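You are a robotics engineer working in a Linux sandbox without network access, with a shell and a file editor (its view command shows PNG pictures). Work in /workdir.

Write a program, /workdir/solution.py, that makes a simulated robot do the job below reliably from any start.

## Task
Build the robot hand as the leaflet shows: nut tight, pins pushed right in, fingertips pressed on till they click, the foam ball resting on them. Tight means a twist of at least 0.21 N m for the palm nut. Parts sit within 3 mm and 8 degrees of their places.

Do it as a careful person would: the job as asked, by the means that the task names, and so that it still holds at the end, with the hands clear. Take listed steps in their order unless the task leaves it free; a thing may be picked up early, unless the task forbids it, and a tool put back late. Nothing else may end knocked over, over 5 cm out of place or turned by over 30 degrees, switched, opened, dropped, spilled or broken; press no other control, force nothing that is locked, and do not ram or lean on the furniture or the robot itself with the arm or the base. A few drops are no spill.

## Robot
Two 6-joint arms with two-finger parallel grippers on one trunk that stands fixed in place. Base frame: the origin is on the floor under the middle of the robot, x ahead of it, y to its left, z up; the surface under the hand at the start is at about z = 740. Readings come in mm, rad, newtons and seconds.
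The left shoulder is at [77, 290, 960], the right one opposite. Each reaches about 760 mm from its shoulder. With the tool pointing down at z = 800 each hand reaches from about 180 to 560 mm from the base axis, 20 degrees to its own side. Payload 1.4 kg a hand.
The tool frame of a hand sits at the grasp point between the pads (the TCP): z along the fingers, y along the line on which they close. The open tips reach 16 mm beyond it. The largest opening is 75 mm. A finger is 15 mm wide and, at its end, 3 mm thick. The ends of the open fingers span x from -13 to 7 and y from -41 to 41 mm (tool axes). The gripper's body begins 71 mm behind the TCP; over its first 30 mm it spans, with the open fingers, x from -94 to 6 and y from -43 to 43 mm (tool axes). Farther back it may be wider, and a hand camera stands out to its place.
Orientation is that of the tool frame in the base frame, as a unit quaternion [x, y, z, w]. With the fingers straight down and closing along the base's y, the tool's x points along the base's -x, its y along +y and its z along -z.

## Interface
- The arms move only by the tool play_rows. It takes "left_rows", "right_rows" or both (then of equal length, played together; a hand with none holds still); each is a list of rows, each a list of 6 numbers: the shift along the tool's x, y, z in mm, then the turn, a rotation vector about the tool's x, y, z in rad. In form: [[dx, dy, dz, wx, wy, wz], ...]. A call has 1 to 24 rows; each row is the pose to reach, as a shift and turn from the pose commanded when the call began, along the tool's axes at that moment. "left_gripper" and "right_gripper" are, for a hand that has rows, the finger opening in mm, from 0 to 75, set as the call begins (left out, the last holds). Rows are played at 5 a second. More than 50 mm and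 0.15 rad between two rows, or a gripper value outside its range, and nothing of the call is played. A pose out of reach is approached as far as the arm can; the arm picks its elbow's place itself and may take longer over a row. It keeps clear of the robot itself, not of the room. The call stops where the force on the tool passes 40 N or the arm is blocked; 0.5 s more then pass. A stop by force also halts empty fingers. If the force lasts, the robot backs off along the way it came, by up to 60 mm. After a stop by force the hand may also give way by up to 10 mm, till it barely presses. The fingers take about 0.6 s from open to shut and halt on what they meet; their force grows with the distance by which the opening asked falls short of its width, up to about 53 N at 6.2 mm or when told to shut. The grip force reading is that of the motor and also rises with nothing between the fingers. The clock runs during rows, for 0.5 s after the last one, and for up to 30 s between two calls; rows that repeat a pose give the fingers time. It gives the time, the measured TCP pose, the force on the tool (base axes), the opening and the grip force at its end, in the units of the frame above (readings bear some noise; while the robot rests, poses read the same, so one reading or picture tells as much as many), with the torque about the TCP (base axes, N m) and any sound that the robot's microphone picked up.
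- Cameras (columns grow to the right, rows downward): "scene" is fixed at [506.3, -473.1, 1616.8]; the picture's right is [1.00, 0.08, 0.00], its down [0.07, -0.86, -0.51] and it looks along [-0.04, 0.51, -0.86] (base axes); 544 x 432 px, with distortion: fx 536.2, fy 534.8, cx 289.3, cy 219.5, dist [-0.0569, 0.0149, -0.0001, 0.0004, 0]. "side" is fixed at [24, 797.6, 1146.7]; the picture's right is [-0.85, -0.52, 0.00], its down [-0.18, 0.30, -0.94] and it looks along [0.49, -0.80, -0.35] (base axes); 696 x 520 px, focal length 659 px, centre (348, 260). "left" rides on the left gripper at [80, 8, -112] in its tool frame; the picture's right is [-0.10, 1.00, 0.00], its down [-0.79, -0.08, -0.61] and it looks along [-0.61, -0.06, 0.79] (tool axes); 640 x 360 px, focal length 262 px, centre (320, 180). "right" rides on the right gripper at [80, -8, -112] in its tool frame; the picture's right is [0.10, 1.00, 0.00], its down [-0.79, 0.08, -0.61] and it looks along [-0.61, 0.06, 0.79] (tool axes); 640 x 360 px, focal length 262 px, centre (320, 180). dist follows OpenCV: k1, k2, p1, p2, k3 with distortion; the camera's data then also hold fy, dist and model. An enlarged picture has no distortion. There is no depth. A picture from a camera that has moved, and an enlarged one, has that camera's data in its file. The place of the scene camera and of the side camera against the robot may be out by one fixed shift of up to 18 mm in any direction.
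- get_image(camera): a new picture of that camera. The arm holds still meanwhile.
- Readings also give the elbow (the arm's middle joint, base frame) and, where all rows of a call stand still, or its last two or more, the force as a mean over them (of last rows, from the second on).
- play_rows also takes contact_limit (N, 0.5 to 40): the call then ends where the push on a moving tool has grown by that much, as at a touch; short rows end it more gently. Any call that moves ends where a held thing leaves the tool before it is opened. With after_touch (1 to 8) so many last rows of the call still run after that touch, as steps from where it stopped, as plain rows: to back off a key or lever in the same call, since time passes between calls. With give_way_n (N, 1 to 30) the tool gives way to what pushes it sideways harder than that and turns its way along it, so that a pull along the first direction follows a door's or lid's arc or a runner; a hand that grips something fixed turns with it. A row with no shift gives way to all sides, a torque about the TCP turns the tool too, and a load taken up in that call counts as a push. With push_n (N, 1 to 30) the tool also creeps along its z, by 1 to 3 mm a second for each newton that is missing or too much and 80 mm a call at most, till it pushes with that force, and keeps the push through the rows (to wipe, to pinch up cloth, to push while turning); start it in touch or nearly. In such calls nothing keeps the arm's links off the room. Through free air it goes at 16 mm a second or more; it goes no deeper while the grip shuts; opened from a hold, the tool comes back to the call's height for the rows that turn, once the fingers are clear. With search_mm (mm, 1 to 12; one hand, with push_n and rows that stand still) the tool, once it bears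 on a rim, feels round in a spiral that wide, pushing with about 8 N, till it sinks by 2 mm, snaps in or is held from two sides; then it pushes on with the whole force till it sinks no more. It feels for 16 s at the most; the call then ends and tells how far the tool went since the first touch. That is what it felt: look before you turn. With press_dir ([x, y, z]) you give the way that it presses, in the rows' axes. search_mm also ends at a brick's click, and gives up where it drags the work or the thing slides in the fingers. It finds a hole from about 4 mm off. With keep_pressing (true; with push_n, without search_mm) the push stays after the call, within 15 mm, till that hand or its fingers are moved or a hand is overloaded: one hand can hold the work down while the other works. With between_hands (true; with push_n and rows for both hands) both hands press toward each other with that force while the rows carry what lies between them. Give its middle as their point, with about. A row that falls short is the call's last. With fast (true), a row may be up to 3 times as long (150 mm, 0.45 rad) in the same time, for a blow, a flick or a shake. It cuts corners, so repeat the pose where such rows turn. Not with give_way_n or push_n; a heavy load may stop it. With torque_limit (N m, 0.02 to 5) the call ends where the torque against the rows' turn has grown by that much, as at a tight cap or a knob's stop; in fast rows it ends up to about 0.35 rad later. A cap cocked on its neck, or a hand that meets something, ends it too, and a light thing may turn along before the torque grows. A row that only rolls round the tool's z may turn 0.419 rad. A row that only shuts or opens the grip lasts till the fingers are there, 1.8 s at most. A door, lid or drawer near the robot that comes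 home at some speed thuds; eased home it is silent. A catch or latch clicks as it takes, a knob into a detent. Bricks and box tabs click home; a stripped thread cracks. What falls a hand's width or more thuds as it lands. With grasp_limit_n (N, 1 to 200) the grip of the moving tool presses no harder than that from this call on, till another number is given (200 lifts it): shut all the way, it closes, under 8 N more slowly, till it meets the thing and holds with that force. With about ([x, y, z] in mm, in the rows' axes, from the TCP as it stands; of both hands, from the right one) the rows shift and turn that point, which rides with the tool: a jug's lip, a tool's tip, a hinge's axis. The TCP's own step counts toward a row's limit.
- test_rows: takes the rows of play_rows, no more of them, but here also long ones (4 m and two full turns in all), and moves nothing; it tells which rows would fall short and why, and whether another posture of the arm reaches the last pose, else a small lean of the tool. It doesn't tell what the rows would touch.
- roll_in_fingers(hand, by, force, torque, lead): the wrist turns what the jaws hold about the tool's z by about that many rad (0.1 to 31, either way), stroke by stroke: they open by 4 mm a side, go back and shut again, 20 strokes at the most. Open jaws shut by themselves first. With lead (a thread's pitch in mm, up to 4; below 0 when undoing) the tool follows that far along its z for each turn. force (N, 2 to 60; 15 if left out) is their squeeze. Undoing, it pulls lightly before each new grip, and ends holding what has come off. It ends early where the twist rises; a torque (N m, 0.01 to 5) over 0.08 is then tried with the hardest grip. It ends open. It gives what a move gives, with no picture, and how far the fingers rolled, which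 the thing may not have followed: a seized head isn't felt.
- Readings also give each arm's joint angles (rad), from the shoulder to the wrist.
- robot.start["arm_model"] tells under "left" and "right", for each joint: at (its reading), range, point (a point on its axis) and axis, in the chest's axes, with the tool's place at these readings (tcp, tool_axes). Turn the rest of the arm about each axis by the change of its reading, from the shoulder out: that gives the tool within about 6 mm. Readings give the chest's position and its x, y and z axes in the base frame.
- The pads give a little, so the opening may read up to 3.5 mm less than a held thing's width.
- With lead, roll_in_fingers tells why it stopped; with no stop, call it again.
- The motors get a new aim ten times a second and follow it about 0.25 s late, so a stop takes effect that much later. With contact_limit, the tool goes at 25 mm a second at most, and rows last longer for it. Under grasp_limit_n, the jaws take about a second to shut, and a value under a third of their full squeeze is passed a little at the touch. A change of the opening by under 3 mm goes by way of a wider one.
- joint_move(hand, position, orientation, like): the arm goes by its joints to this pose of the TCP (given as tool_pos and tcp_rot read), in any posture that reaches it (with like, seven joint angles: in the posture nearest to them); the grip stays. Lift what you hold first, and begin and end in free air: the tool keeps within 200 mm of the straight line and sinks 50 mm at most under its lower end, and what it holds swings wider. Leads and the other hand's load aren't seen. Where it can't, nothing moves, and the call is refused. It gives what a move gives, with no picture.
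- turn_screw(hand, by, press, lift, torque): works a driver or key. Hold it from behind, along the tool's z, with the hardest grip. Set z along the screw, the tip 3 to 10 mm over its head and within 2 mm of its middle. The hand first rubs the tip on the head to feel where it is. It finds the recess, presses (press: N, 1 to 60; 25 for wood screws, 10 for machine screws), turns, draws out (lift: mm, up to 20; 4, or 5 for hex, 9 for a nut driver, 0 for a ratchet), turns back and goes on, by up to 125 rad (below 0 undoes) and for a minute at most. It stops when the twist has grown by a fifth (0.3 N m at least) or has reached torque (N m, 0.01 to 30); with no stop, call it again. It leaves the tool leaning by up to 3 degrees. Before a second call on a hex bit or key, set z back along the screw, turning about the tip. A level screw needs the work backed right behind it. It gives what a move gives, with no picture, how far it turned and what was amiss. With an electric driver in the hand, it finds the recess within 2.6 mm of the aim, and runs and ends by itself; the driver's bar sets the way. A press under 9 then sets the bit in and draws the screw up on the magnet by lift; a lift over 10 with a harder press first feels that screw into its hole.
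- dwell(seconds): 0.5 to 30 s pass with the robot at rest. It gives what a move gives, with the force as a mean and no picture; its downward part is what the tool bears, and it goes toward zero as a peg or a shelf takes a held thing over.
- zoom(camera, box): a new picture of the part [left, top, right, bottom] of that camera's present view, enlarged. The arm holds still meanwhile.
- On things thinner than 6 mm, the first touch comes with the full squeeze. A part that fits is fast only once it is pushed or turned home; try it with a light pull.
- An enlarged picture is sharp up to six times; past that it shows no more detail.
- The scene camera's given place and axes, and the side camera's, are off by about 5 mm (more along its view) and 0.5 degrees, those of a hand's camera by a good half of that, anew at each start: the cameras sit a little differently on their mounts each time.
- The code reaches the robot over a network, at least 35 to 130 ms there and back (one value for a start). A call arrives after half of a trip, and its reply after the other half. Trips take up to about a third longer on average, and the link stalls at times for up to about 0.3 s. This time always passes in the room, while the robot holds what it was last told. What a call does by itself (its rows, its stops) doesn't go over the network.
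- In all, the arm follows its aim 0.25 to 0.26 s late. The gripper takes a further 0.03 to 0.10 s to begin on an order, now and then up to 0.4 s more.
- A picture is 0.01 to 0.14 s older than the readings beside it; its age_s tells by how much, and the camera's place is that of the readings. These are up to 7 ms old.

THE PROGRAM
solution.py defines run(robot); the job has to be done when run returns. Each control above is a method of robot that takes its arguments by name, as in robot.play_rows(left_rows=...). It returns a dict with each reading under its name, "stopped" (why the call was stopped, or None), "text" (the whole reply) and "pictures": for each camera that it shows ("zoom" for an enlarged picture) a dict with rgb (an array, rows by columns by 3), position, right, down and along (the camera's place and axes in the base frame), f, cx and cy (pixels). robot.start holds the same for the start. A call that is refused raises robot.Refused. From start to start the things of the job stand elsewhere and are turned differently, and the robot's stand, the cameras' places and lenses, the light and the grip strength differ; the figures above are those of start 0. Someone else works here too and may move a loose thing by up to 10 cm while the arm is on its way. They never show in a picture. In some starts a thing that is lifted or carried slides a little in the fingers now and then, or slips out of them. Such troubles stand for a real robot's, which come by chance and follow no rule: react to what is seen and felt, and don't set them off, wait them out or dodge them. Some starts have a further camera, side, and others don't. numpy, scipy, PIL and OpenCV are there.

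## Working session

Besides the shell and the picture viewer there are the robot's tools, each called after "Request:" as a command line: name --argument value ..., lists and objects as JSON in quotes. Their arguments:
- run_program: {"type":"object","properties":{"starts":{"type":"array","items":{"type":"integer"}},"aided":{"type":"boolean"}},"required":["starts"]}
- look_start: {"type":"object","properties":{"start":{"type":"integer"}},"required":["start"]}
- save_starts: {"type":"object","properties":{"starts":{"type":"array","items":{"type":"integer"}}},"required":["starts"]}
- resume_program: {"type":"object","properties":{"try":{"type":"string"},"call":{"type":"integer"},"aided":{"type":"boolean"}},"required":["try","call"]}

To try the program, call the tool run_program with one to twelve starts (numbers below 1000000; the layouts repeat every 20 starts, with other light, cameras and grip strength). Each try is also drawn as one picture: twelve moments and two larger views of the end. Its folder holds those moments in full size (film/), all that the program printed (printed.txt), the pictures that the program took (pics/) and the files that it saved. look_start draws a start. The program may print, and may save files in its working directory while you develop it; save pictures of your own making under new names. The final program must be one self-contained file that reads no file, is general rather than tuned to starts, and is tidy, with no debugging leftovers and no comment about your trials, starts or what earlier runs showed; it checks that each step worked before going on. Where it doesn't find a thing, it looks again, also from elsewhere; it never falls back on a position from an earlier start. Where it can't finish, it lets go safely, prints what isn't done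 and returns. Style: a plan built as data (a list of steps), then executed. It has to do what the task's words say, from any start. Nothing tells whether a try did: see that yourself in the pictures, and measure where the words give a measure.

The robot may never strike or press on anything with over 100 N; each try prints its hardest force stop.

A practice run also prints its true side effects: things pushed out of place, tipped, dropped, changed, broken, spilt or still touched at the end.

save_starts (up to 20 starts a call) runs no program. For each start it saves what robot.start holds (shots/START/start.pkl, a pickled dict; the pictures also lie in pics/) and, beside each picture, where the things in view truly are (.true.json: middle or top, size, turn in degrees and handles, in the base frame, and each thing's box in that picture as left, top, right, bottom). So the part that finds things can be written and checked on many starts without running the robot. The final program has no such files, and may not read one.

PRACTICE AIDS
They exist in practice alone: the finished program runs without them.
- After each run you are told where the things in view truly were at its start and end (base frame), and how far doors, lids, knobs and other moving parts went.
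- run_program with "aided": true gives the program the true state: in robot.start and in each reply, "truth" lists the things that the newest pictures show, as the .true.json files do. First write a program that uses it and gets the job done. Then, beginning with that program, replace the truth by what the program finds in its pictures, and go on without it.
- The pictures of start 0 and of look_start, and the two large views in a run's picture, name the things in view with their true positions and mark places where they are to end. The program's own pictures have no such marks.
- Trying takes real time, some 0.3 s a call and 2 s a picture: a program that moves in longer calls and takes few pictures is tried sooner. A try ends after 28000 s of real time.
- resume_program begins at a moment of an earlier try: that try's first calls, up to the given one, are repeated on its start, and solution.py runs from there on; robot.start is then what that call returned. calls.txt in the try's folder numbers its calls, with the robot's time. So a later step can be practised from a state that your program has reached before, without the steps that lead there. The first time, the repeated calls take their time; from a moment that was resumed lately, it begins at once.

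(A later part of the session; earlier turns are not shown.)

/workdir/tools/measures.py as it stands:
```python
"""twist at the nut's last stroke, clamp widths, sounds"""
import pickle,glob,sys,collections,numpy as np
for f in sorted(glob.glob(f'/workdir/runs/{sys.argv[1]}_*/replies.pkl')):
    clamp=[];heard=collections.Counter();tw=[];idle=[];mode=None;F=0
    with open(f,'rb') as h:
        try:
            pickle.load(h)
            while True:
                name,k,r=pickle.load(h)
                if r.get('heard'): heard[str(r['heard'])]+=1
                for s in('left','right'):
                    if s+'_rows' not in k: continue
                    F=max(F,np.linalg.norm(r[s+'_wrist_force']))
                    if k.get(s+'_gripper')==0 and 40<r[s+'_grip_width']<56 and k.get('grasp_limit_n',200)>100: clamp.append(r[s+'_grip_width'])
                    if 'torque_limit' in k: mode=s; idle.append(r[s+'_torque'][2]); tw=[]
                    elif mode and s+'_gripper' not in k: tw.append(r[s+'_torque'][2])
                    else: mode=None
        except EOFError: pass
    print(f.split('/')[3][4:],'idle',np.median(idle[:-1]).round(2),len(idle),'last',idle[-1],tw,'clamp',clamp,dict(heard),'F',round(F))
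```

Request:
run_program --starts '[77,60,72,121,82,83,85,86,87,90]'

```text
start 77: the program ran to its end; ended at 1446 s after 959 calls; force stops 0; side effects: none; picture: runs/034_start77/film.png
truly, at the start (base frame, mm): wrist base middle [516.0, -12.0, 787.0], turned 176.0 degrees; palm plate middle [336.0, 208.0, 755.0], turned -105.0 degrees; finger motor middle [549.0, 288.0, 764.0], turned 38.0 degrees; robot finger middle [545.0, -149.0, 795.0], turned -10.0 degrees; knuckle pin middle [350.0, -18.0, 748.0], turned -89.0 degrees; finger motor middle [538.0, 214.0, 764.0], turned -2.0 degrees; robot finger middle [535.0, -209.0, 795.0], turned -10.0 degrees; knuckle pin middle [379.0, -157.0, 748.0], turned -59.0 degrees; finger motor middle [636.0, 194.0, 764.0], turned 14.0 degrees; robot finger middle [525.0, -268.0, 795.0], turned -10.0 degrees; knuckle pin middle [284.0, -122.0, 748.0], turned -104.0 degrees; small foam ball middle [296.0, -384.0, 765.0], turned 116.0 degrees; fingertip middle [419.0, -92.0, 750.0], turned 175.0 degrees; fingertip middle [450.0, -162.0, 750.0], turned -67.0 degrees; fingertip middle [364.0, -240.0, 750.0], turned -97.0 degrees; palm nut middle [620.0, 93.0, 747.0], turned 25.0 degrees
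truly, at the end (base frame, mm): wrist base middle [344.0, -8.0, 787.0], turned -165.0 degrees; palm plate middle [346.0, -18.0, 827.0], turned -165.0 degrees; finger motor middle [321.0, -2.0, 794.0], turned -26.0 degrees; robot finger middle [374.0, 22.0, 867.0], turned 45.0 degrees; knuckle pin middle [295.0, 16.0, 833.0], turned 167.0 degrees; finger motor middle [360.0, 8.0, 794.0], turned 133.0 degrees; robot finger middle [355.0, -49.0, 867.0], turned -75.0 degrees; knuckle pin middle [348.0, -62.0, 832.0], turned -74.0 degrees; finger motor middle [349.0, -30.0, 794.0], turned -58.0 degrees; robot finger middle [303.0, 4.0, 867.0], turned 165.0 degrees; knuckle pin middle [388.0, 22.0, 832.0], turned 46.0 degrees; small foam ball middle [344.0, -8.0, 945.0], turned -159.0 degrees; fingertip middle [349.0, -25.0, 915.0], turned 89.0 degrees; fingertip middle [356.0, 4.0, 915.0], turned -61.0 degrees; fingertip middle [327.0, -3.0, 915.0], turned -76.0 degrees; palm nut middle [344.0, -8.0, 827.0], turned -15.0 degrees
built

start 60: the program ran to its end; ended at 1525 s after 996 calls; force stops 0; side effects: none; picture: runs/034_start60/film.png
truly, at the start (base frame, mm): wrist base middle [560.0, 70.0, 787.0], turned -113.0 degrees; palm plate middle [326.0, 248.0, 755.0], turned 83.0 degrees; finger motor middle [504.0, 244.0, 764.0], turned 129.0 degrees; robot finger middle [526.0, -141.0, 795.0], turned 10.0 degrees; knuckle pin middle [338.0, 3.0, 748.0], turned -55.0 degrees; finger motor middle [309.0, 103.0, 764.0], turned -2.0 degrees; robot finger middle [536.0, -200.0, 795.0], turned 10.0 degrees; knuckle pin middle [290.0, -61.0, 748.0], turned -111.0 degrees; finger motor middle [538.0, 376.0, 764.0], turned -88.0 degrees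; robot finger middle [546.0, -259.0, 795.0], turned 10.0 degrees; knuckle pin middle [314.0, -139.0, 748.0], turned -114.0 degrees; small foam ball middle [291.0, -276.0, 765.0], turned -91.0 degrees; fingertip middle [536.0, -41.0, 750.0], turned 130.0 degrees; fingertip middle [442.0, -119.0, 750.0], turned 89.0 degrees; fingertip middle [328.0, -187.0, 750.0], turned -76.0 degrees; palm nut middle [418.0, 434.0, 747.0], turned 75.0 degrees
truly, at the end (base frame, mm): wrist base middle [368.0, 40.0, 787.0], turned -115.0 degrees; palm plate middle [367.0, 51.0, 827.0], turned 5.0 degrees; finger motor middle [388.0, 31.0, 794.0], turned 97.0 degrees; robot finger middle [364.0, 83.0, 867.0], turned 95.0 degrees; knuckle pin middle [372.0, 95.0, 832.0], turned 96.0 degrees; finger motor middle [349.0, 27.0, 794.0], turned -75.0 degrees; robot finger middle [406.0, 23.0, 867.0], turned -25.0 degrees; knuckle pin middle [318.0, 18.0, 832.0], turned -143.0 degrees; finger motor middle [366.0, 63.0, 794.0], turned -169.0 degrees; robot finger middle [333.0, 17.0, 867.0], turned -145.0 degrees; knuckle pin middle [411.0, 10.0, 833.0], turned -24.0 degrees; small foam ball middle [367.0, 41.0, 946.0], turned -61.0 degrees; fingertip middle [366.0, 59.0, 916.0], turned -176.0 degrees; fingertip middle [353.0, 31.0, 915.0], turned 133.0 degrees; fingertip middle [383.0, 34.0, 915.0], turned -42.0 degrees; palm nut middle [368.0, 40.0, 827.0], turned -27.0 degrees
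put the second pin on the palm plate: the pin is not where it was
built

start 72: the program ran to its end; ended at 1500 s after 985 calls; force stops 0; side effects: none; picture: runs/034_start72/film.png
truly, at the start (base frame, mm): wrist base middle [493.0, 264.0, 787.0], turned -113.0 degrees; palm plate middle [296.0, 351.0, 755.0], turned 173.0 degrees; finger motor middle [260.0, 206.0, 764.0], turned -29.0 degrees; robot finger middle [524.0, -31.0, 795.0], turned 9.0 degrees; knuckle pin middle [234.0, 57.0, 748.0], turned -127.0 degrees; finger motor middle [476.0, 457.0, 764.0], turned 106.0 degrees; robot finger middle [534.0, -90.0, 795.0], turned 9.0 degrees; knuckle pin middle [417.0, -27.0, 748.0], turned -96.0 degrees; finger motor middle [327.0, 517.0, 764.0], turned -19.0 degrees; robot finger middle [544.0, -149.0, 795.0], turned 9.0 degrees; knuckle pin middle [254.0, -33.0, 748.0], turned -60.0 degrees; small foam ball middle [492.0, -254.0, 765.0], turned 153.0 degrees; fingertip middle [345.0, 25.0, 750.0], turned 47.0 degrees; fingertip middle [435.0, 66.0, 750.0], turned -4.0 degrees; fingertip middle [409.0, -112.0, 750.0], turned 174.0 degrees; palm nut middle [412.0, 586.0, 747.0], turned -15.0 degrees
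truly, at the end (base frame, mm): wrist base middle [385.0, 84.0, 787.0], turned -104.0 degrees; palm plate middle [378.0, 75.0, 827.0], turned 136.0 degrees; finger motor middle [379.0, 105.0, 794.0], turned 4.0 degrees; robot finger middle [356.0, 52.0, 867.0], turned -134.0 degrees; knuckle pin middle [380.0, 136.0, 833.0], turned 108.0 degrees; finger motor middle [407.0, 78.0, 794.0], turned 53.0 degrees; robot finger middle [427.0, 73.0, 867.0], turned -14.0 degrees; knuckle pin middle [342.0, 52.0, 832.0], turned -134.0 degrees; finger motor middle [369.0, 67.0, 794.0], turned -175.0 degrees; robot finger middle [373.0, 124.0, 867.0], turned 106.0 degrees; knuckle pin middle [434.0, 61.0, 832.0], turned -15.0 degrees; small foam ball middle [385.0, 83.0, 946.0], turned -162.0 degrees; fingertip middle [373.0, 70.0, 915.0], turned 28.0 degrees; fingertip middle [380.0, 99.0, 915.0], turned 15.0 degrees; fingertip middle [402.0, 79.0, 915.0], turned -156.0 degrees; palm nut middle [385.0, 84.0, 827.0], turned -126.0 degrees
built

start 121: the program ran to its end; ended at 1603 s after 1099 calls; force stops 0; side effects: none; picture: runs/034_start121/film.png
truly, at the start (base frame, mm): wrist base middle [464.0, 92.0, 787.0], turned 76.0 degrees; palm plate middle [667.0, 316.0, 755.0], turned 132.0 degrees; finger motor middle [597.0, -92.0, 764.0], turned -58.0 degrees; robot finger middle [521.0, -202.0, 795.0], turned -32.0 degrees; knuckle pin middle [395.0, -14.0, 748.0], turned -158.0 degrees; finger motor middle [585.0, -6.0, 764.0], turned 117.0 degrees; robot finger middle [489.0, -253.0, 795.0], turned -32.0 degrees; knuckle pin middle [346.0, -34.0, 748.0], turned -135.0 degrees; finger motor middle [797.0, 188.0, 764.0], turned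 -94.0 degrees; robot finger middle [457.0, -304.0, 795.0], turned -32.0 degrees; knuckle pin middle [359.0, -106.0, 748.0], turned -120.0 degrees; small foam ball middle [370.0, -342.0, 765.0], turned -50.0 degrees; fingertip middle [661.0, -91.0, 750.0], turned 11.0 degrees; fingertip middle [534.0, -58.0, 750.0], turned -104.0 degrees; fingertip middle [422.0, -183.0, 750.0], turned -85.0 degrees; palm nut middle [597.0, 188.0, 747.0], turned 158.0 degrees
truly, at the end (base frame, mm): wrist base middle [372.0, -25.0, 787.0], turned 75.0 degrees; palm plate middle [380.0, -17.0, 827.0], turned -46.0 degrees; finger motor middle [378.0, -47.0, 794.0], turned 4.0 degrees; robot finger middle [403.0, 5.0, 867.0], turned 44.0 degrees; knuckle pin middle [324.0, 0.0, 832.0], turned 166.0 degrees; finger motor middle [350.0, -18.0, 794.0], turned 93.0 degrees; robot finger middle [383.0, -65.0, 867.0], turned -76.0 degrees; knuckle pin middle [417.0, 5.0, 832.0], turned 43.0 degrees; finger motor middle [389.0, -8.0, 794.0], turned 75.0 degrees; robot finger middle [332.0, -12.0, 867.0], turned 164.0 degrees; knuckle pin middle [376.0, -78.0, 833.0], turned -75.0 degrees; small foam ball middle [372.0, -24.0, 945.0], turned 9.0 degrees; fingertip middle [385.0, -12.0, 915.0], turned 30.0 degrees; fingertip middle [377.0, -41.0, 915.0], turned -45.0 degrees; fingertip middle [356.0, -19.0, 915.0], turned -65.0 degrees; palm nut middle [372.0, -25.0, 827.0], turned 52.0 degrees
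stand the wrist base within reach: the motor had to be dragged within reach
stand the wrist base within reach: the motor had to be dragged within reach
built

start 82: the program ran to its end; ended at 1524 s after 1031 calls; force stops 0; side effects: none; picture: runs/034_start82/film.png
truly, at the start (base frame, mm): wrist base middle [423.0, 139.0, 787.0], turned -9.0 degrees; palm plate middle [344.0, 365.0, 755.0], turned 69.0 degrees; finger motor middle [512.0, -29.0, 764.0], turned -57.0 degrees; robot finger middle [589.0, -156.0, 795.0], turned -5.0 degrees; knuckle pin middle [389.0, -74.0, 748.0], turned -91.0 degrees; finger motor middle [637.0, 0.0, 764.0], turned -120.0 degrees; robot finger middle [584.0, -216.0, 795.0], turned -5.0 degrees; knuckle pin middle [401.0, -125.0, 748.0], turned -80.0 degrees; finger motor middle [564.0, 465.0, 764.0], turned 179.0 degrees; robot finger middle [579.0, -276.0, 795.0], turned -5.0 degrees; knuckle pin middle [323.0, -137.0, 748.0], turned -90.0 degrees; small foam ball middle [476.0, -296.0, 766.0], turned -99.0 degrees; fingertip middle [526.0, 88.0, 750.0], turned 65.0 degrees; fingertip middle [361.0, -4.0, 750.0], turned -97.0 degrees; fingertip middle [522.0, -179.0, 750.0], turned -120.0 degrees; palm nut middle [548.0, 335.0, 747.0], turned -57.0 degrees
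truly, at the end (base frame, mm): wrist base middle [360.0, 42.0, 787.0], turned -11.0 degrees; palm plate middle [361.0, 53.0, 827.0], turned -12.0 degrees; finger motor middle [364.0, 65.0, 794.0], turned -110.0 degrees; robot finger middle [368.0, 84.0, 867.0], turned 78.0 degrees; knuckle pin middle [393.0, -1.0, 833.0], turned -40.0 degrees; finger motor middle [377.0, 27.0, 794.0], turned -157.0 degrees; robot finger middle [391.0, 14.0, 867.0], turned -42.0 degrees; knuckle pin middle [379.0, 92.0, 832.0], turned 77.0 degrees; finger motor middle [338.0, 35.0, 794.0], turned 173.0 degrees; robot finger middle [319.0, 29.0, 867.0], turned -162.0 degrees; knuckle pin middle [306.0, 35.0, 832.0], turned -161.0 degrees; small foam ball middle [359.0, 42.0, 945.0], turned -49.0 degrees; fingertip middle [372.0, 31.0, 915.0], turned 61.0 degrees; fingertip middle [363.0, 60.0, 916.0], turned -118.0 degrees; fingertip middle [343.0, 37.0, 915.0], turned -71.0 degrees; palm nut middle [360.0, 42.0, 827.0], turned 150.0 degrees
built

start 83: the program ran to its end; ended at 1590 s after 1093 calls; force stops 0; side effects: none; picture: runs/034_start83/film.png
truly, at the start (base frame, mm): wrist base middle [521.0, 89.0, 787.0], turned -135.0 degrees; palm plate middle [330.0, 108.0, 755.0], turned -100.0 degrees; finger motor middle [466.0, -68.0, 764.0], turned -5.0 degrees; robot finger middle [606.0, -104.0, 795.0], turned -14.0 degrees; knuckle pin middle [362.0, -85.0, 748.0], turned -93.0 degrees; finger motor middle [576.0, 218.0, 764.0], turned 110.0 degrees; robot finger middle [592.0, -163.0, 795.0], turned -14.0 degrees; knuckle pin middle [285.0, -134.0, 748.0], turned -107.0 degrees; finger motor middle [573.0, 313.0, 764.0], turned -135.0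 degrees; robot finger middle [578.0, -221.0, 795.0], turned -14.0 degrees; knuckle pin middle [314.0, -214.0, 748.0], turned -92.0 degrees; small foam ball middle [476.0, -273.0, 765.0], turned -4.0 degrees; fingertip middle [421.0, -68.0, 750.0], turned -68.0 degrees; fingertip middle [407.0, 5.0, 750.0], turned -103.0 degrees; fingertip middle [513.0, -93.0, 750.0], turned -78.0 degrees; palm nut middle [471.0, 352.0, 747.0], turned 123.0 degrees
truly, at the end (base frame, mm): wrist base middle [352.0, 1.0, 787.0], turned -158.0 degrees; palm plate middle [356.0, -9.0, 827.0], turned -158.0 degrees; finger motor middle [366.0, 19.0, 794.0], turned -111.0 degrees; robot finger middle [378.0, 34.0, 867.0], turned 52.0 degrees; knuckle pin middle [301.0, 18.0, 833.0], turned 172.0 degrees; finger motor middle [361.0, -20.0, 794.0], turned 71.0 degrees; robot finger middle [368.0, -39.0, 867.0], turned -68.0 degrees; knuckle pin middle [363.0, -52.0, 832.0], turned -71.0 degrees; finger motor middle [329.0, 4.0, 794.0], turned -139.0 degrees; robot finger middle [310.0, 7.0, 867.0], turned 172.0 degrees; knuckle pin middle [393.0, 37.0, 832.0], turned 53.0 degrees; small foam ball middle [353.0, 1.0, 945.0], turned 47.0 degrees; fingertip middle [363.0, 15.0, 915.0], turned -164.0 degrees; fingertip middle [335.0, 3.0, 915.0], turned -75.0 degrees; fingertip middle [359.0, -16.0, 916.0], turned -111.0 degrees; palm nut middle [352.0, 1.0, 827.0], turned -2.0 degrees
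put the second motor on the wrist base: the motor is not where it was
built

start 85: the program ran to its end; ended at 1532 s after 995 calls; force stops 0; side effects: none; picture: runs/034_start85/film.png
truly, at the start (base frame, mm): wrist base middle [571.0, -15.0, 787.0], turned -55.0 degrees; palm plate middle [376.0, 198.0, 755.0], turned 140.0 degrees; finger motor middle [648.0, 182.0, 764.0], turned 172.0 degrees; robot finger middle [544.0, -192.0, 795.0], turned 9.0 degrees; knuckle pin middle [368.0, 2.0, 748.0], turned -89.0 degrees; finger motor middle [594.0, 189.0, 764.0], turned -28.0 degrees; robot finger middle [553.0, -252.0, 795.0], turned 9.0 degrees; knuckle pin middle [350.0, -141.0, 748.0], turned -69.0 degrees; finger motor middle [668.0, 287.0, 764.0], turned -87.0 degrees; robot finger middle [562.0, -311.0, 795.0], turned 9.0 degrees; knuckle pin middle [436.0, -241.0, 748.0], turned -115.0 degrees; small foam ball middle [343.0, -316.0, 766.0], turned -123.0 degrees; fingertip middle [449.0, -54.0, 750.0], turned -179.0 degrees; fingertip middle [444.0, -108.0, 750.0], turned -64.0 degrees; fingertip middle [384.0, -208.0, 750.0], turned -90.0 degrees; palm nut middle [453.0, 447.0, 747.0], turned -150.0 degrees
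truly, at the end (base frame, mm): wrist base middle [346.0, 4.0, 787.0], turned -16.0 degrees; palm plate middle [336.0, 2.0, 827.0], turned 104.0 degrees; finger motor middle [361.0, -13.0, 794.0], turned 151.0 degrees; robot finger middle [304.0, -6.0, 867.0], turned -166.0 degrees; knuckle pin middle [292.0, 1.0, 832.0], turned -166.0 degrees; finger motor middle [323.0, -2.0, 794.0], turned 85.0 degrees; robot finger middle [375.0, -26.0, 867.0], turned -46.0 degrees; knuckle pin middle [370.0, 53.0, 833.0], turned 75.0 degrees; finger motor middle [352.0, 26.0, 794.0], turned -170.0 degrees; robot finger middle [358.0, 45.0, 867.0], turned 74.0 degrees; knuckle pin middle [375.0, -41.0, 832.0], turned -44.0 degrees; small foam ball middle [346.0, 4.0, 946.0], turned -79.0 degrees; fingertip middle [329.0, 0.0, 916.0], turned 93.0 degrees; fingertip middle [351.0, 21.0, 915.0], turned -35.0 degrees; fingertip middle [358.0, -8.0, 915.0], turned -89.0 degrees; palm nut middle [346.0, 4.0, 827.0], turned 106.0 degrees
built

start 86: the program ran to its end; ended at 1442 s after 996 calls; force stops 0; side effects: none; picture: runs/034_start86/film.png
truly, at the start (base frame, mm): wrist base middle [476.0, 118.0, 787.0], turned 94.0 degrees; palm plate middle [450.0, 338.0, 755.0], turned -15.0 degrees; finger motor middle [615.0, 153.0, 764.0], turned -59.0 degrees; robot finger middle [606.0, 11.0, 795.0], turned 3.0 degrees; knuckle pin middle [369.0, -5.0, 748.0], turned -111.0 degrees; finger motor middle [528.0, 516.0, 764.0], turned 57.0 degrees; robot finger middle [608.0, -49.0, 795.0], turned 3.0 degrees; knuckle pin middle [361.0, -72.0, 748.0], turned -93.0 degrees; finger motor middle [291.0, 191.0, 764.0], turned -85.0 degrees; robot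 finger middle [611.0, -109.0, 795.0], turned 3.0 degrees; knuckle pin middle [295.0, -68.0, 748.0], turned -86.0 degrees; small foam ball middle [554.0, -219.0, 765.0], turned 58.0 degrees; fingertip middle [570.0, 96.0, 750.0], turned -70.0 degrees; fingertip middle [315.0, 15.0, 750.0], turned -90.0 degrees; fingertip middle [434.0, -41.0, 750.0], turned 160.0 degrees; palm nut middle [328.0, 406.0, 747.0], turned -103.0 degrees
truly, at the end (base frame, mm): wrist base middle [389.0, 142.0, 787.0], turned 92.0 degrees; palm plate middle [395.0, 133.0, 827.0], turned -147.0 degrees; finger motor middle [402.0, 122.0, 794.0], turned -89.0 degrees; robot finger middle [413.0, 106.0, 867.0], turned -57.0 degrees; knuckle pin middle [337.0, 148.0, 833.0], turned -176.0 degrees; finger motor middle [366.0, 141.0, 794.0], turned 41.0 degrees; robot finger middle [409.0, 179.0, 867.0], turned 63.0 degrees; knuckle pin middle [410.0, 92.0, 832.0], turned -60.0 degrees; finger motor middle [400.0, 163.0, 794.0], turned -20.0 degrees; robot finger middle [347.0, 139.0, 867.0], turned -177.0 degrees; knuckle pin middle [423.0, 185.0, 832.0], turned 64.0 degrees; small foam ball middle [390.0, 142.0, 946.0], turned 92.0 degrees; fingertip middle [398.0, 157.0, 915.0], turned -52.0 degrees; fingertip middle [372.0, 140.0, 915.0], turned -84.0 degrees; fingertip middle [399.0, 127.0, 915.0], turned -157.0 degrees; palm nut middle [389.0, 142.0, 827.0], turned 145.0 degrees
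stand the wrist base within reach: the left arm stopped in row 8 (left hand): the held thing left the tool; the commanded pose is now the measured one
built

start 87: the program ran to its end; ended at 1504 s after 1013 calls; force stops 0; side effects: none; picture: runs/034_start87/film.png
truly, at the start (base frame, mm): wrist base middle [251.0, 153.0, 787.0], turned 84.0 degrees; palm plate middle [325.0, 383.0, 755.0], turned -143.0 degrees; finger motor middle [562.0, 311.0, 764.0], turned -113.0 degrees; robot finger middle [505.0, 103.0, 795.0], turned 1.0 degrees; knuckle pin middle [388.0, 126.0, 748.0], turned -94.0 degrees; finger motor middle [423.0, 243.0, 764.0], turned -172.0 degrees; robot finger middle [505.0, 43.0, 795.0], turned 1.0 degrees; knuckle pin middle [371.0, 28.0, 748.0], turned -66.0 degrees; finger motor middle [467.0, 369.0, 764.0], turned 19.0 degrees; robot finger middle [506.0, -17.0, 795.0], turned 1.0 degrees; knuckle pin middle [254.0, -80.0, 748.0], turned -112.0 degrees; small foam ball middle [440.0, -258.0, 765.0], turned 68.0 degrees; fingertip middle [282.0, 29.0, 750.0], turned -81.0 degrees; fingertip middle [426.0, 61.0, 750.0], turned -114.0 degrees; fingertip middle [461.0, -109.0, 750.0], turned -125.0 degrees; palm nut middle [307.0, 551.0, 747.0], turned -132.0 degrees
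truly, at the end (base frame, mm): wrist base middle [399.0, 266.0, 787.0], turned 102.0 degrees; palm plate middle [407.0, 258.0, 827.0], turned -138.0 degrees; finger motor middle [407.0, 288.0, 794.0], turned 18.0 degrees; robot finger middle [358.0, 257.0, 867.0], turned -168.0 degrees; knuckle pin middle [425.0, 313.0, 832.0], turned 77.0 degrees; finger motor middle [377.0, 262.0, 794.0], turned 172.0 degrees; robot finger middle [428.0, 234.0, 867.0], turned -48.0 degrees; knuckle pin middle [428.0, 220.0, 832.0], turned -48.0 degrees; finger motor middle [415.0, 249.0, 794.0], turned -21.0 degrees; robot finger middle [413.0, 306.0, 867.0], turned 72.0 degrees; knuckle pin middle [346.0, 264.0, 833.0], turned -169.0 degrees; small foam ball middle [400.0, 266.0, 946.0], turned 155.0 degrees; fingertip middle [383.0, 262.0, 915.0], turned -41.0 degrees; fingertip middle [405.0, 282.0, 915.0], turned -32.0 degrees; fingertip middle [412.0, 253.0, 916.0], turned -111.0 degrees; palm nut middle [400.0, 266.0, 827.0], turned 102.0 degrees
stand the wrist base within reach: the left arm stopped in row 8 (left hand): the held thing left the tool; the commanded pose is now the measured one
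put the palm nut on the palm plate: the palm nut lies the other way round
put the palm nut on the palm plate: the palm nut lies the other way round
put the palm nut on the palm plate: the palm nut lies the other way round
put the palm nut on the palm plate: the palm nut lies the other way round
put the second pin on the palm plate: the left arm stopped in row 17 (left hand): the held thing left the tool; the commanded pose is now the measured one
put the first fingertip on the first finger: the left arm stopped in row 7 (left hand): the held thing left the tool; the commanded pose is now the measured one
built

start 90: the program ran to its end; ended at 1401 s after 957 calls; force stops 0; side effects: none; picture: runs/034_start90/film.png
truly, at the start (base frame, mm): wrist base middle [517.0, 78.0, 787.0], turned 175.0 degrees; palm plate middle [416.0, 318.0, 755.0], turned 11.0 degrees; finger motor middle [302.0, 289.0, 764.0], turned 168.0 degrees; robot finger middle [572.0, -101.0, 795.0], turned -4.0 degrees; knuckle pin middle [330.0, -26.0, 748.0], turned -79.0 degrees; finger motor middle [386.0, 107.0, 764.0], turned 83.0 degrees; robot finger middle [567.0, -161.0, 795.0], turned -4.0 degrees; knuckle pin middle [263.0, 0.0, 748.0], turned -125.0 degrees; finger motor middle [446.0, 213.0, 764.0], turned -8.0 degrees; robot finger middle [562.0, -220.0, 795.0], turned -4.0 degrees; knuckle pin middle [328.0, -109.0, 748.0], turned -66.0 degrees; small foam ball middle [521.0, -309.0, 766.0], turned -105.0 degrees; fingertip middle [455.0, -42.0, 750.0], turned 34.0 degrees; fingertip middle [380.0, -41.0, 750.0], turned -91.0 degrees; fingertip middle [338.0, -184.0, 750.0], turned -160.0 degrees; palm nut middle [322.0, 445.0, 747.0], turned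 -28.0 degrees
truly, at the end (base frame, mm): wrist base middle [364.0, 53.0, 787.0], turned 124.0 degrees; palm plate middle [363.0, 64.0, 827.0], turned 4.0 degrees; finger motor middle [345.0, 41.0, 794.0], turned -157.0 degrees; robot finger middle [361.0, 96.0, 867.0], turned 94.0 degrees; knuckle pin middle [370.0, 107.0, 832.0], turned 99.0 degrees; finger motor middle [385.0, 43.0, 794.0], turned 101.0 degrees; robot finger middle [402.0, 35.0, 867.0], turned -26.0 degrees; knuckle pin middle [314.0, 31.0, 832.0], turned -144.0 degrees; finger motor middle [362.0, 76.0, 794.0], turned 77.0 degrees; robot finger middle [329.0, 30.0, 867.0], turned -146.0 degrees; knuckle pin middle [407.0, 22.0, 833.0], turned -27.0 degrees; small foam ball middle [364.0, 54.0, 946.0], turned -55.0 degrees; fingertip middle [362.0, 71.0, 916.0], turned 91.0 degrees; fingertip middle [349.0, 44.0, 915.0], turned -75.0 degrees; fingertip middle [379.0, 46.0, 915.0], turned -120.0 degrees; palm nut middle [364.0, 53.0, 827.0], turned -130.0 degrees
built
```

```bash
cd /workdir; grep "leant\|passed its limit\|tight route\|   call" runs/034_*/dev.txt | cut -c1-260; python tools/measures.py 034
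```

```text
runs/034_start121/dev.txt:   call 596 play_rows stopped in row 8 (right hand): the torque grew by the amount asked; the commanded pose is now the measured one {}
runs/034_start121/dev.txt:   call 981 play_rows None {'heard': 'snap'}
runs/034_start121/dev.txt:   call 1026 play_rows None {'heard': 'snap'}
runs/034_start121/dev.txt:   call 1057 play_rows None {'heard': 'snap'}
runs/034_start60/dev.txt:   call 414 play_rows stopped in row 15 (left hand): the torque grew by the amount asked; the commanded pose is now the measured one {}
runs/034_start60/dev.txt:   call 876 play_rows None {'heard': 'snap'}
runs/034_start60/dev.txt:   call 913 play_rows None {'heard': 'snap'}
runs/034_start60/dev.txt:   call 948 play_rows None {'heard': 'snap'}
runs/034_start72/dev.txt:   call 500 play_rows stopped in row 15 (left hand): the torque grew by the amount asked; the commanded pose is now the measured one {}
runs/034_start72/dev.txt:   tight route [9, 7, 25, 30, 30, 30, 30, 28, 23, 23]
runs/034_start72/dev.txt:   call 879 play_rows None {'heard': 'snap'}
runs/034_start72/dev.txt:   call 909 play_rows None {'heard': 'snap'}
runs/034_start72/dev.txt:   call 942 play_rows None {'heard': 'snap'}
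runs/034_start77/dev.txt:   call 426 play_rows stopped in row 8 (left hand): the torque grew by the amount asked; the commanded pose is now the measured one {}
runs/034_start77/dev.txt:   call 852 play_rows None {'heard': 'snap'}
runs/034_start77/dev.txt:   call 885 play_rows None {'heard': 'snap'}
runs/034_start77/dev.txt:   call 919 play_rows None {'heard': 'snap'}
runs/034_start82/dev.txt:   call 450 play_rows stopped in row 8 (left hand): the torque grew by the amount asked; the commanded pose is now the measured one {}
runs/034_start82/dev.txt:   call 919 play_rows None {'heard': 'snap'}
runs/034_start82/dev.txt:   call 956 play_rows None {'heard': 'snap'}
runs/034_start82/dev.txt:   call 990 play_rows None {'heard': 'snap'}
runs/034_start83/dev.txt:   call 504 play_rows stopped in row 13 (left hand): the torque grew by the amount asked; the commanded pose is now the measured one {}
runs/034_start83/dev.txt:   call 954 play_rows None {'heard': 'snap'}
runs/034_start83/dev.txt:   call 987 play_rows None {'heard': 'snap'}
runs/034_start83/dev.txt:   call 1050 play_rows None {'heard': 'snap'}
runs/034_start85/dev.txt:   call 415 play_rows stopped in row 15 (left hand): the torque grew by the amount asked; the commanded pose is now the measured one {}
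runs/034_start85/dev.txt:   tight route [30, 30, 30, 30, 30, 30, 30, 30, 30, 30, 30, 30, 30, 30, 30, 30, 30, 30, 30, 30, 30, 30, 30, 30, 30, 30, 30, 30, 30, 30, 30, 30, 30, 30, 30, 28, 25, 20, 7, 11, 12]
runs/034_start85/dev.txt:   call 858 play_rows None {'heard': 'snap'}
runs/034_start85/dev.txt:   call 926 play_rows None {'heard': 'snap'}
runs/034_start85/dev.txt:   call 957 play_rows None {'heard': 'snap'}
runs/034_start86/dev.txt:   call 83 play_rows stopped in row 8 (left hand): the held thing left the tool; the commanded pose is now the measured one {}
runs/034_start86/dev.txt:   call 413 play_rows stopped in row 15 (left hand): the torque grew by the amount asked; the commanded pose is now the measured one {}
runs/034_start86/dev.txt:   call 883 play_rows None {'heard': 'snap'}
runs/034_start86/dev.txt:   call 917 play_rows None {'heard': 'snap'}
runs/034_start86/dev.txt:   call 949 play_rows None {'heard': 'snap'}
runs/034_start87/dev.txt:   call 79 play_rows stopped in row 8 (left hand): the held thing left the tool; the commanded pose is now the measured one {}
runs/034_start87/dev.txt:   call 485 play_rows stopped in row 14 (left hand): the torque grew by the amount asked; the commanded pose is now the measured one {}
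runs/034_start87/dev.txt:   call 734 play_rows stopped in row 17 (left hand): the held thing left the tool; the commanded pose is now the measured one {'heard': 'thud'}
runs/034_start87/dev.txt:   call 860 play_rows stopped in row 7 (left hand): the held thing left the tool; the commanded pose is now the measured one {}
runs/034_start87/dev.txt:   call 893 play_rows None {'heard': 'snap'}
runs/034_start87/dev.txt:   call 923 play_rows None {'heard': 'snap'}
runs/034_start87/dev.txt:   call 967 play_rows None {'heard': 'snap'}
runs/034_start90/dev.txt:   call 460 play_rows stopped in row 9 (left hand): the torque grew by the amount asked; the commanded pose is now the measured one {}
runs/034_start90/dev.txt:   call 844 play_rows None {'heard': 'snap'}
runs/034_start90/dev.txt:   call 874 play_rows None {'heard': 'snap'}
runs/034_start90/dev.txt:   call 913 play_rows None {'heard': 'snap'}
start121 idle 0.04 20 last -0.04 [0.22, 0.18, 0.21, 0.22, 0.31, 0.29, 0.38, 0.44, -0.02] clamp [46.0, 46.0, 46.0] {'snap': 3} F 13
start60 idle 0.04 19 last 0.01 [0.16, 0.19, 0.21, 0.28, 0.28, 0.35, 0.42, -0.03] clamp [46.1, 46.1, 46.1] {'snap': 3} F 13
start72 idle 0.06 19 last -0.05 [0.23, 0.17, 0.21, 0.22, 0.24, 0.3, 0.36, 0.42, -0.06] clamp [46.1, 46.1, 46.1] {'snap': 3} F 14
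start77 idle 0.04 20 last -0.04 [0.11, 0.2, 0.22, 0.29, 0.29, 0.31, 0.33, 0.56, 0.01] clamp [46.2, 46.2, 46.2] {'snap': 3} F 12
start82 idle 0.04 20 last -0.02 [0.1, 0.22, 0.29, 0.27, 0.27, 0.37, 0.37, -0.01] clamp [46.1, 46.1, 46.1] {'snap': 3} F 14
start83 idle 0.04 19 last -0.06 [0.11, 0.16, 0.22, 0.23, 0.27, 0.31, 0.34, 0.41, -0.01] clamp [46.0, 46.2, 46.2] {'snap': 3} F 12
start85 idle 0.03 19 last -0.06 [0.14, 0.25, 0.23, 0.24, 0.31, 0.3, 0.37, -0.07] clamp [46.0, 46.0, 46.0] {'snap': 3} F 12
start86 idle 0.04 19 last -0.03 [0.14, 0.22, 0.21, 0.28, 0.33, 0.41, 0.03] clamp [46.2, 45.9, 45.9] {'snap': 3} F 13
start87 idle 0.04 19 last -0.05 [0.14, 0.13, 0.2, 0.17, 0.28, 0.26, 0.33, 0.36, -0.01] clamp [46.1, 46.1, 46.1] {'thud': 1, 'snap': 3} F 13
start90 idle 0.04 20 last -0.04 [0.17, 0.24, 0.23, 0.38, 0.44, 0.01] clamp [46.1, 46.0, 46.0] {'snap': 3} F 14
```

```bash
cd /workdir; grep -v "  fit" runs/034_start86/dev.txt | sed -n '/after count/,/after stand/p' | cut -c1-150;  grep -v "  fit" runs/034_start87/dev.txt | sed -n '/after count/,/after stand/p' | cut -c1-150; sed -n '/after put the palm plate/,/after put the palm nut/p' runs/034_start87/dev.txt | cut -c1-150 | head -40
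```

```text
=== saved after count the parts t=110 cpu=29 69
  pick wrist base l lean 8 open 28 cost 0.01 w=7.5 at [481.6 109.7]
   call 83 play_rows stopped in row 8 (left hand): the held thing left the tool; the commanded pose is now the measured one {}
!!! setback the left arm stopped in row 8 (left hand): the held thing left the tool; the commanded pose is now the measured one play < sweep < fly < t
  pick wrist base l lean 0 open 28 cost 0.00 w=7.5 at [478.1 111.3]
  put_down l lean -0 open 28 cost 0.00 at [392. 135.] yaw -56
=== saved after stand the wrist base within reach t=180 cpu=46 116
=== saved after count the parts t=106 cpu=28 65
  pick motor l lean -0 open 46 cost 0.00 w=25.0 at [416.8 233.7]
   call 79 play_rows stopped in row 8 (left hand): the held thing left the tool; the commanded pose is now the measured one {}
!!! setback the left arm stopped in row 8 (left hand): the held thing left the tool; the commanded pose is now the measured one play < sweep < fly < t
  pick motor l lean 9 open 46 cost 0.07 w=25.0 at [446.1 227.4]
  put_down l lean 11 open 46 cost 0.15 at [526.6 197.5] yaw -120
  pick wrist base l lean -0 open 28 cost 0.00 w=7.7 at [244.  145.5]
  put_down l lean -0 open 28 cost 0.01 at [392. 261.] yaw -46
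=== saved after stand the wrist base within reach t=208 cpu=50 126
=== saved after put the palm plate on the wrist base t=504 cpu=78 349
  fit 180 c353 t=513 l palm nut s=0.62 n=155 d=[-1.4  4.6 -1.4] r=[-0.5  0.3 -4.7] z=-1.6 tilt=[ 0.3 -0.1]
  fit 181 c353 t=513 l palm nut s=0.49 n=197 d=[-0.4 -0.3  0.9] r=[-0.2  0.2  0. ] z=16.2 tilt=[-0.5 -0.2]
!!! setback the palm nut lies the other way round sight < reach_for < pick < g < fetch < mount < work
  fit 182 c359 t=521 l palm nut s=0.56 n=162 d=[ 0.2 -2.2  1.4] r=[ 0.9 -0.4 -1.5] z=17.6 tilt=[-0.1  0.8]
  fit 183 c359 t=521 l palm nut s=0.76 n=139 d=[-0.   0.7 -0.3] r=[0.6 0.  0. ] z=0.3 tilt=[ 0.2 -1.4]
!!! setback the palm nut lies the other way round sight < reach_for < pick < g < fetch < put_aside < stand_up < mount < work
  fit 184 c365 t=531 l palm nut s=0.64 n=151 d=[-0.4  1.  -0.8] r=[-1.2  0.  -1.3] z=-0.5 tilt=[ 0.2 -0.1]
  fit 185 c365 t=531 l palm nut s=0.51 n=194 d=[-0.  -0.  -0.1] r=[-0.4  0.1  0. ] z=16.4 tilt=[-0.3 -0.3]
!!! setback the palm nut lies the other way round sight < reach_for < pick < g < fetch < mount < work
  fit 186 c371 t=539 l palm nut s=0.53 n=170 d=[ 1.3 -0.4  2. ] r=[ 0.6 -0.9 -0.3] z=18.4 tilt=[0.6 0.3]
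  fit 187 c371 t=539 l palm nut s=0.80 n=122 d=[0.1 0.1 0.5] r=[ 1.  -1.2  0. ] z=2.0 tilt=[-1.9 -1.3]
!!! setback the palm nut lies the other way round sight < reach_for < pick < g < fetch < put_aside < stand_up < mount < work
  fit 188 c377 t=548 l palm nut s=0.74 n=152 d=[-1.9 -0.3 -0.8] r=[-0.9  1.9 -0.1] z=1.2 tilt=[ 0.  -0.4]
  fit 189 c377 t=548 l palm nut s=0.48 n=192 d=[ 0.1  0.1 -0.6] r=[ 0.1  0.1 -0. ] z=17.5 tilt=[-0.1  0.5]
  fit 190 c379 t=549 l palm nut s=0.71 n=153 d=[-0.1  0.2 -0.5] r=[-0.4  0.6 -0.3] z=0.7 tilt=[ 0.6 -0. ]
  pick palm nut l lean -9 open 48 cost 0.04 w=26.9 at [301.7 545.2]
  fit 191 c388 t=562 l palm nut* s=0.75 n=137 d=[ 0.2 -0.3 -0. ] r=[-0.4  1.3  0. ] z=121.0 tilt=[0.9 0.8]
  fit 192 c388 t=562 l palm nut* s=0.75 n=137 d=[ 0.2 -0.3 -0.1] r=[-0.4  1.5 -0. ] z=120.9 tilt=[1.  0.8]
  fit 193 c389 t=562 l wrist base+4 s=0.68 n=1125 d=[-1.1 -1.   0.7] r=[ 0.  -0.3 -0.2] z=0.7 tilt=[-0.3 -0. ]
  fit 194 c393 t=565 l palm nut* s=0.76 n=137 d=[ 0.1 -0.1 -0.2] r=[ 0.1 -0.1 -0. ] z=105.4 tilt=[ 0.  -0.1]
  fit 195 c393 t=565 l palm nut* s=0.76 n=137 d=[ 0.1 -0.1 -0.3] r=[ 0.1 -0.2 -0.1] z=105.2 tilt=[ 0.  -0.1]
  fit 196 c394 t=565 l palm plate+4 s=0.69 n=580 d=[0.5 0.4 0.3] r=[-0.   0.1  0. ] z=72.7 tilt=[0.1 0. ]
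  press c400 aim 4 True at 6.6 side=[ 0.8  0.9 -0. ] push 2.0 F=[1.8, 0.1, 4.8]
  fit 197 c402 t=573 l palm nut* s=0.63 n=137 d=[ 0.  -0.  -0.1] r=[ 0.3  0.5 -0. ] z=86.3 tilt=[ 0.6 -0.3]
  fit 198 c402 t=573 l palm nut* s=0.63 n=137 d=[ 0.  -0.1 -0.2] r=[ 0.3  0.6 -0.1] z=86.2 tilt=[ 0.7 -0.3]
  insert l lean -11 open 48 cost 0.41 load=[-0. -0. -4.] F=[2.8, -0.7, 9.6]
  fit 199 c409 t=583 l wrist base+4 s=0.60 n=1340 d=[1.4 0.4 0.7] r=[-0.2 -0.3  0.1] z=0.7 tilt=[-0.3  0.2]
  fit 200 c409 t=583 l palm nut s=0.32 n=129 d=[ 0.1  0.7 -1.9] r=[ 0.5 -1.5  0. ] z=78.5 tilt=[-1.5 -0.2]
  fit 201 c409 t=583 l palm nut s=0.24 n=139 d=[0.6 0.4 0.3] r=[ 2.3  3.8 -0. ] z=82.7 tilt=[ 3.8 -2.1]
  fit 202 c409 t=583 l palm nut s=0.38 n=137 d=[ 1.4  0.1 -0.3] r=[ 5.   9.1 -0.7] z=84.2 tilt=[ 9.  -4.7]
  fit 203 c409 t=583 l palm nut s=0.76 n=141 d=[0.3 0.4 1.5] r=[ 0.6 -0.8  0. ] z=87.9 tilt=[-0.8 -0.3]
  fit 204 c409 t=583 l palm nut s=0.77 n=141 d=[ 0.2  0.4 -0.4] r=[ 0.6 -0.8  0. ] z=87.9 tilt=[-0.8 -0.3]
  fit 205 c409 t=583 l palm nut s=0.77 n=141 d=[ 0.1  0.5 -2.4] r=[ 0.6 -0.9  0. ] z=88.0 tilt=[-0.8 -0.3]
  fit 206 c409 t=583 l palm nut s=0.25 n=143 d=[-0.5  0.6 -1. ] r=[ 1.  -5.4 -0.1] z=91.4 tilt=[-5.4 -0.7]
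  fit 207 c409 t=583 l palm nut s=0.38 n=137 d=[ 1.3 -0.1  1.7] r=[ 2.6  3.6 -0.1] z=96.1 tilt=[ 3.6 -2.3]
  inspect palm nut 7.61
=== saved after put the palm nut on the palm plate t=583 cpu=92 409
```

```bash
cd /workdir && wc -l src/*.py && grep -n "other way round" -B25 -A12 src/i_work.py | sed -n 1,90p
```

```text
   165 src/a_geometry.py
   143 src/b_shapes.py
   216 src/c_parts.py
   232 src/d_fit.py
   208 src/e_arm.py
    72 src/f_find.py
   173 src/g_reach.py
   171 src/h_bench.py
   504 src/i_work.py
   297 src/j_plan.py
  2181 total
135-            if reach < 20:
136-                return self.locate(arm, 20)
137-            raise Astray("the hand that is being built is not where it was", bench.base)
138-        bench.move(bench.base, fit.T)
139-        return view
140-
141-    def sight(self, arm, part, known=None):
142-        """Measures a loose part where it rests, afresh or adding to an earlier fit."""
143-        level = shift(*part.centre)
144-        view = arm.look(part.centre, part.kind.radius + (6 if known else 22))
145-        if known:
146-            fit = self.bench.measure(arm, view, [part], Fit(part.T, known.doubt + doubt(part.T, level, 0.5, 0.3)), 4)
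147-        else:
148-            prior = Fit(part.T, doubt(part.T, level, (15, 15, 3), (1, 1, 10)))
149-            fit = self.bench.measure(arm, view, [part], prior, 22, spun(part.T, part.centre, EZ, (0, 5, -5)))
150-        if fit.score < GOOD:
151-            if known:
152-                return self.sight(arm, part)
153-            raise Astray(f"the {part.kind.name} is not where it was", part)
154-        part.T = fit.T
155-        if not known and (part.kind is NUT or part.kind.waist and part.rolls):
156-            T = fit.T @ shift(z=2 * part.kind.waist) @ DOWN
157-            other = self.bench.measure(arm, view, [part], Fit(T, doubt(T, level, 2, 1)))
158-            if other.score * other.length > fit.score * fit.length:
159-                part.T = other.T
160:                raise Setback(f"the {part.kind.name} lies the other way round")
161-        return fit
162-
163-    def inspect(self, arm, part, home):
164-        """Looks from where it shows best how far a part that was built in stands from home."""
165-        bench, kind = self.bench, part.kind
166-        centre, radius = bench.extent()
167-
168-        def telling(T):
169-            view = View(arm.lens, T @ arm.camera)
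170-            screens = [*bench.screens(view, part.centre, kind.radius, part), Shape().add(jaws(75), T)]
171-            return np.sum(Trace(view, kind.shape, home, screens).slopes(home)[:, 2] ** 2)
172-
```

```bash
cd /workdir && grep -l "other way round" runs/0[2-3]*/dev.txt | wc -l; for f in $(grep -l "other way round" runs/0[2-3]*/dev.txt); do echo "== $f"; grep -B2 "other way round" $f | cut -c1-150; done | head -150
```

```text
4
== runs/026_start45/dev.txt
  fit 1 c314 t=454 l palm nut s=0.67 n=155 d=[ 0.1  1.9 -2.7] r=[-0.4  0.8  3.6] z=-3.8 tilt=[ 0.2 -0.3]
  fit 2 c314 t=454 l palm nut s=0.71 n=198 d=[ 0.4  0.2 -0.9] r=[-0.  -0.1  0. ] z=12.2 tilt=[-0.1  0.3]
!!! setback the palm nut lies the other way round sight < reach_for < pick < g < fetch < mount < work
== runs/027_start45/dev.txt
  fit 1 c314 t=454 l palm nut s=0.66 n=155 d=[-0.4  1.6 -1.3] r=[-0.3  4.2 -3.9] z=-2.5 tilt=[ 3.4 -0.5]
  fit 2 c314 t=454 l palm nut s=0.68 n=198 d=[ 0.6  0.3 -2. ] r=[-0.5 -3.1  0. ] z=12.3 tilt=[-0.4 -0. ]
!!! setback the palm nut lies the other way round sight < reach_for < pick < g < fetch < mount < work
== runs/029_start66/dev.txt
  fit 175 c291 t=396 l palm nut s=0.66 n=155 d=[ 0.6 -1.5 -2.2] r=[ 0.7 -0.1 -2.1] z=-3.2 tilt=[ 0.2 -0.1]
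  fit 176 c291 t=396 l palm nut s=0.71 n=198 d=[ 0.3 -0.  -0.8] r=[-0.  -0.4  0. ] z=12.9 tilt=[0.2 0.1]
!!! setback the palm nut lies the other way round sight < reach_for < pick < g < fetch < mount < work
== runs/034_start87/dev.txt
  fit 180 c353 t=513 l palm nut s=0.62 n=155 d=[-1.4  4.6 -1.4] r=[-0.5  0.3 -4.7] z=-1.6 tilt=[ 0.3 -0.1]
  fit 181 c353 t=513 l palm nut s=0.49 n=197 d=[-0.4 -0.3  0.9] r=[-0.2  0.2  0. ] z=16.2 tilt=[-0.5 -0.2]
!!! setback the palm nut lies the other way round sight < reach_for < pick < g < fetch < mount < work
  fit 182 c359 t=521 l palm nut s=0.56 n=162 d=[ 0.2 -2.2  1.4] r=[ 0.9 -0.4 -1.5] z=17.6 tilt=[-0.1  0.8]
  fit 183 c359 t=521 l palm nut s=0.76 n=139 d=[-0.   0.7 -0.3] r=[0.6 0.  0. ] z=0.3 tilt=[ 0.2 -1.4]
!!! setback the palm nut lies the other way round sight < reach_for < pick < g < fetch < put_aside < stand_up < mount < work
  fit 184 c365 t=531 l palm nut s=0.64 n=151 d=[-0.4  1.  -0.8] r=[-1.2  0.  -1.3] z=-0.5 tilt=[ 0.2 -0.1]
  fit 185 c365 t=531 l palm nut s=0.51 n=194 d=[-0.  -0.  -0.1] r=[-0.4  0.1  0. ] z=16.4 tilt=[-0.3 -0.3]
!!! setback the palm nut lies the other way round sight < reach_for < pick < g < fetch < mount < work
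  fit 186 c371 t=539 l palm nut s=0.53 n=170 d=[ 1.3 -0.4  2. ] r=[ 0.6 -0.9 -0.3] z=18.4 tilt=[0.6 0.3]
  fit 187 c371 t=539 l palm nut s=0.80 n=122 d=[0.1 0.1 0.5] r=[ 1.  -1.2  0. ] z=2.0 tilt=[-1.9 -1.3]
!!! setback the palm nut lies the other way round sight < reach_for < pick < g < fetch < put_aside < stand_up < mount < work
```

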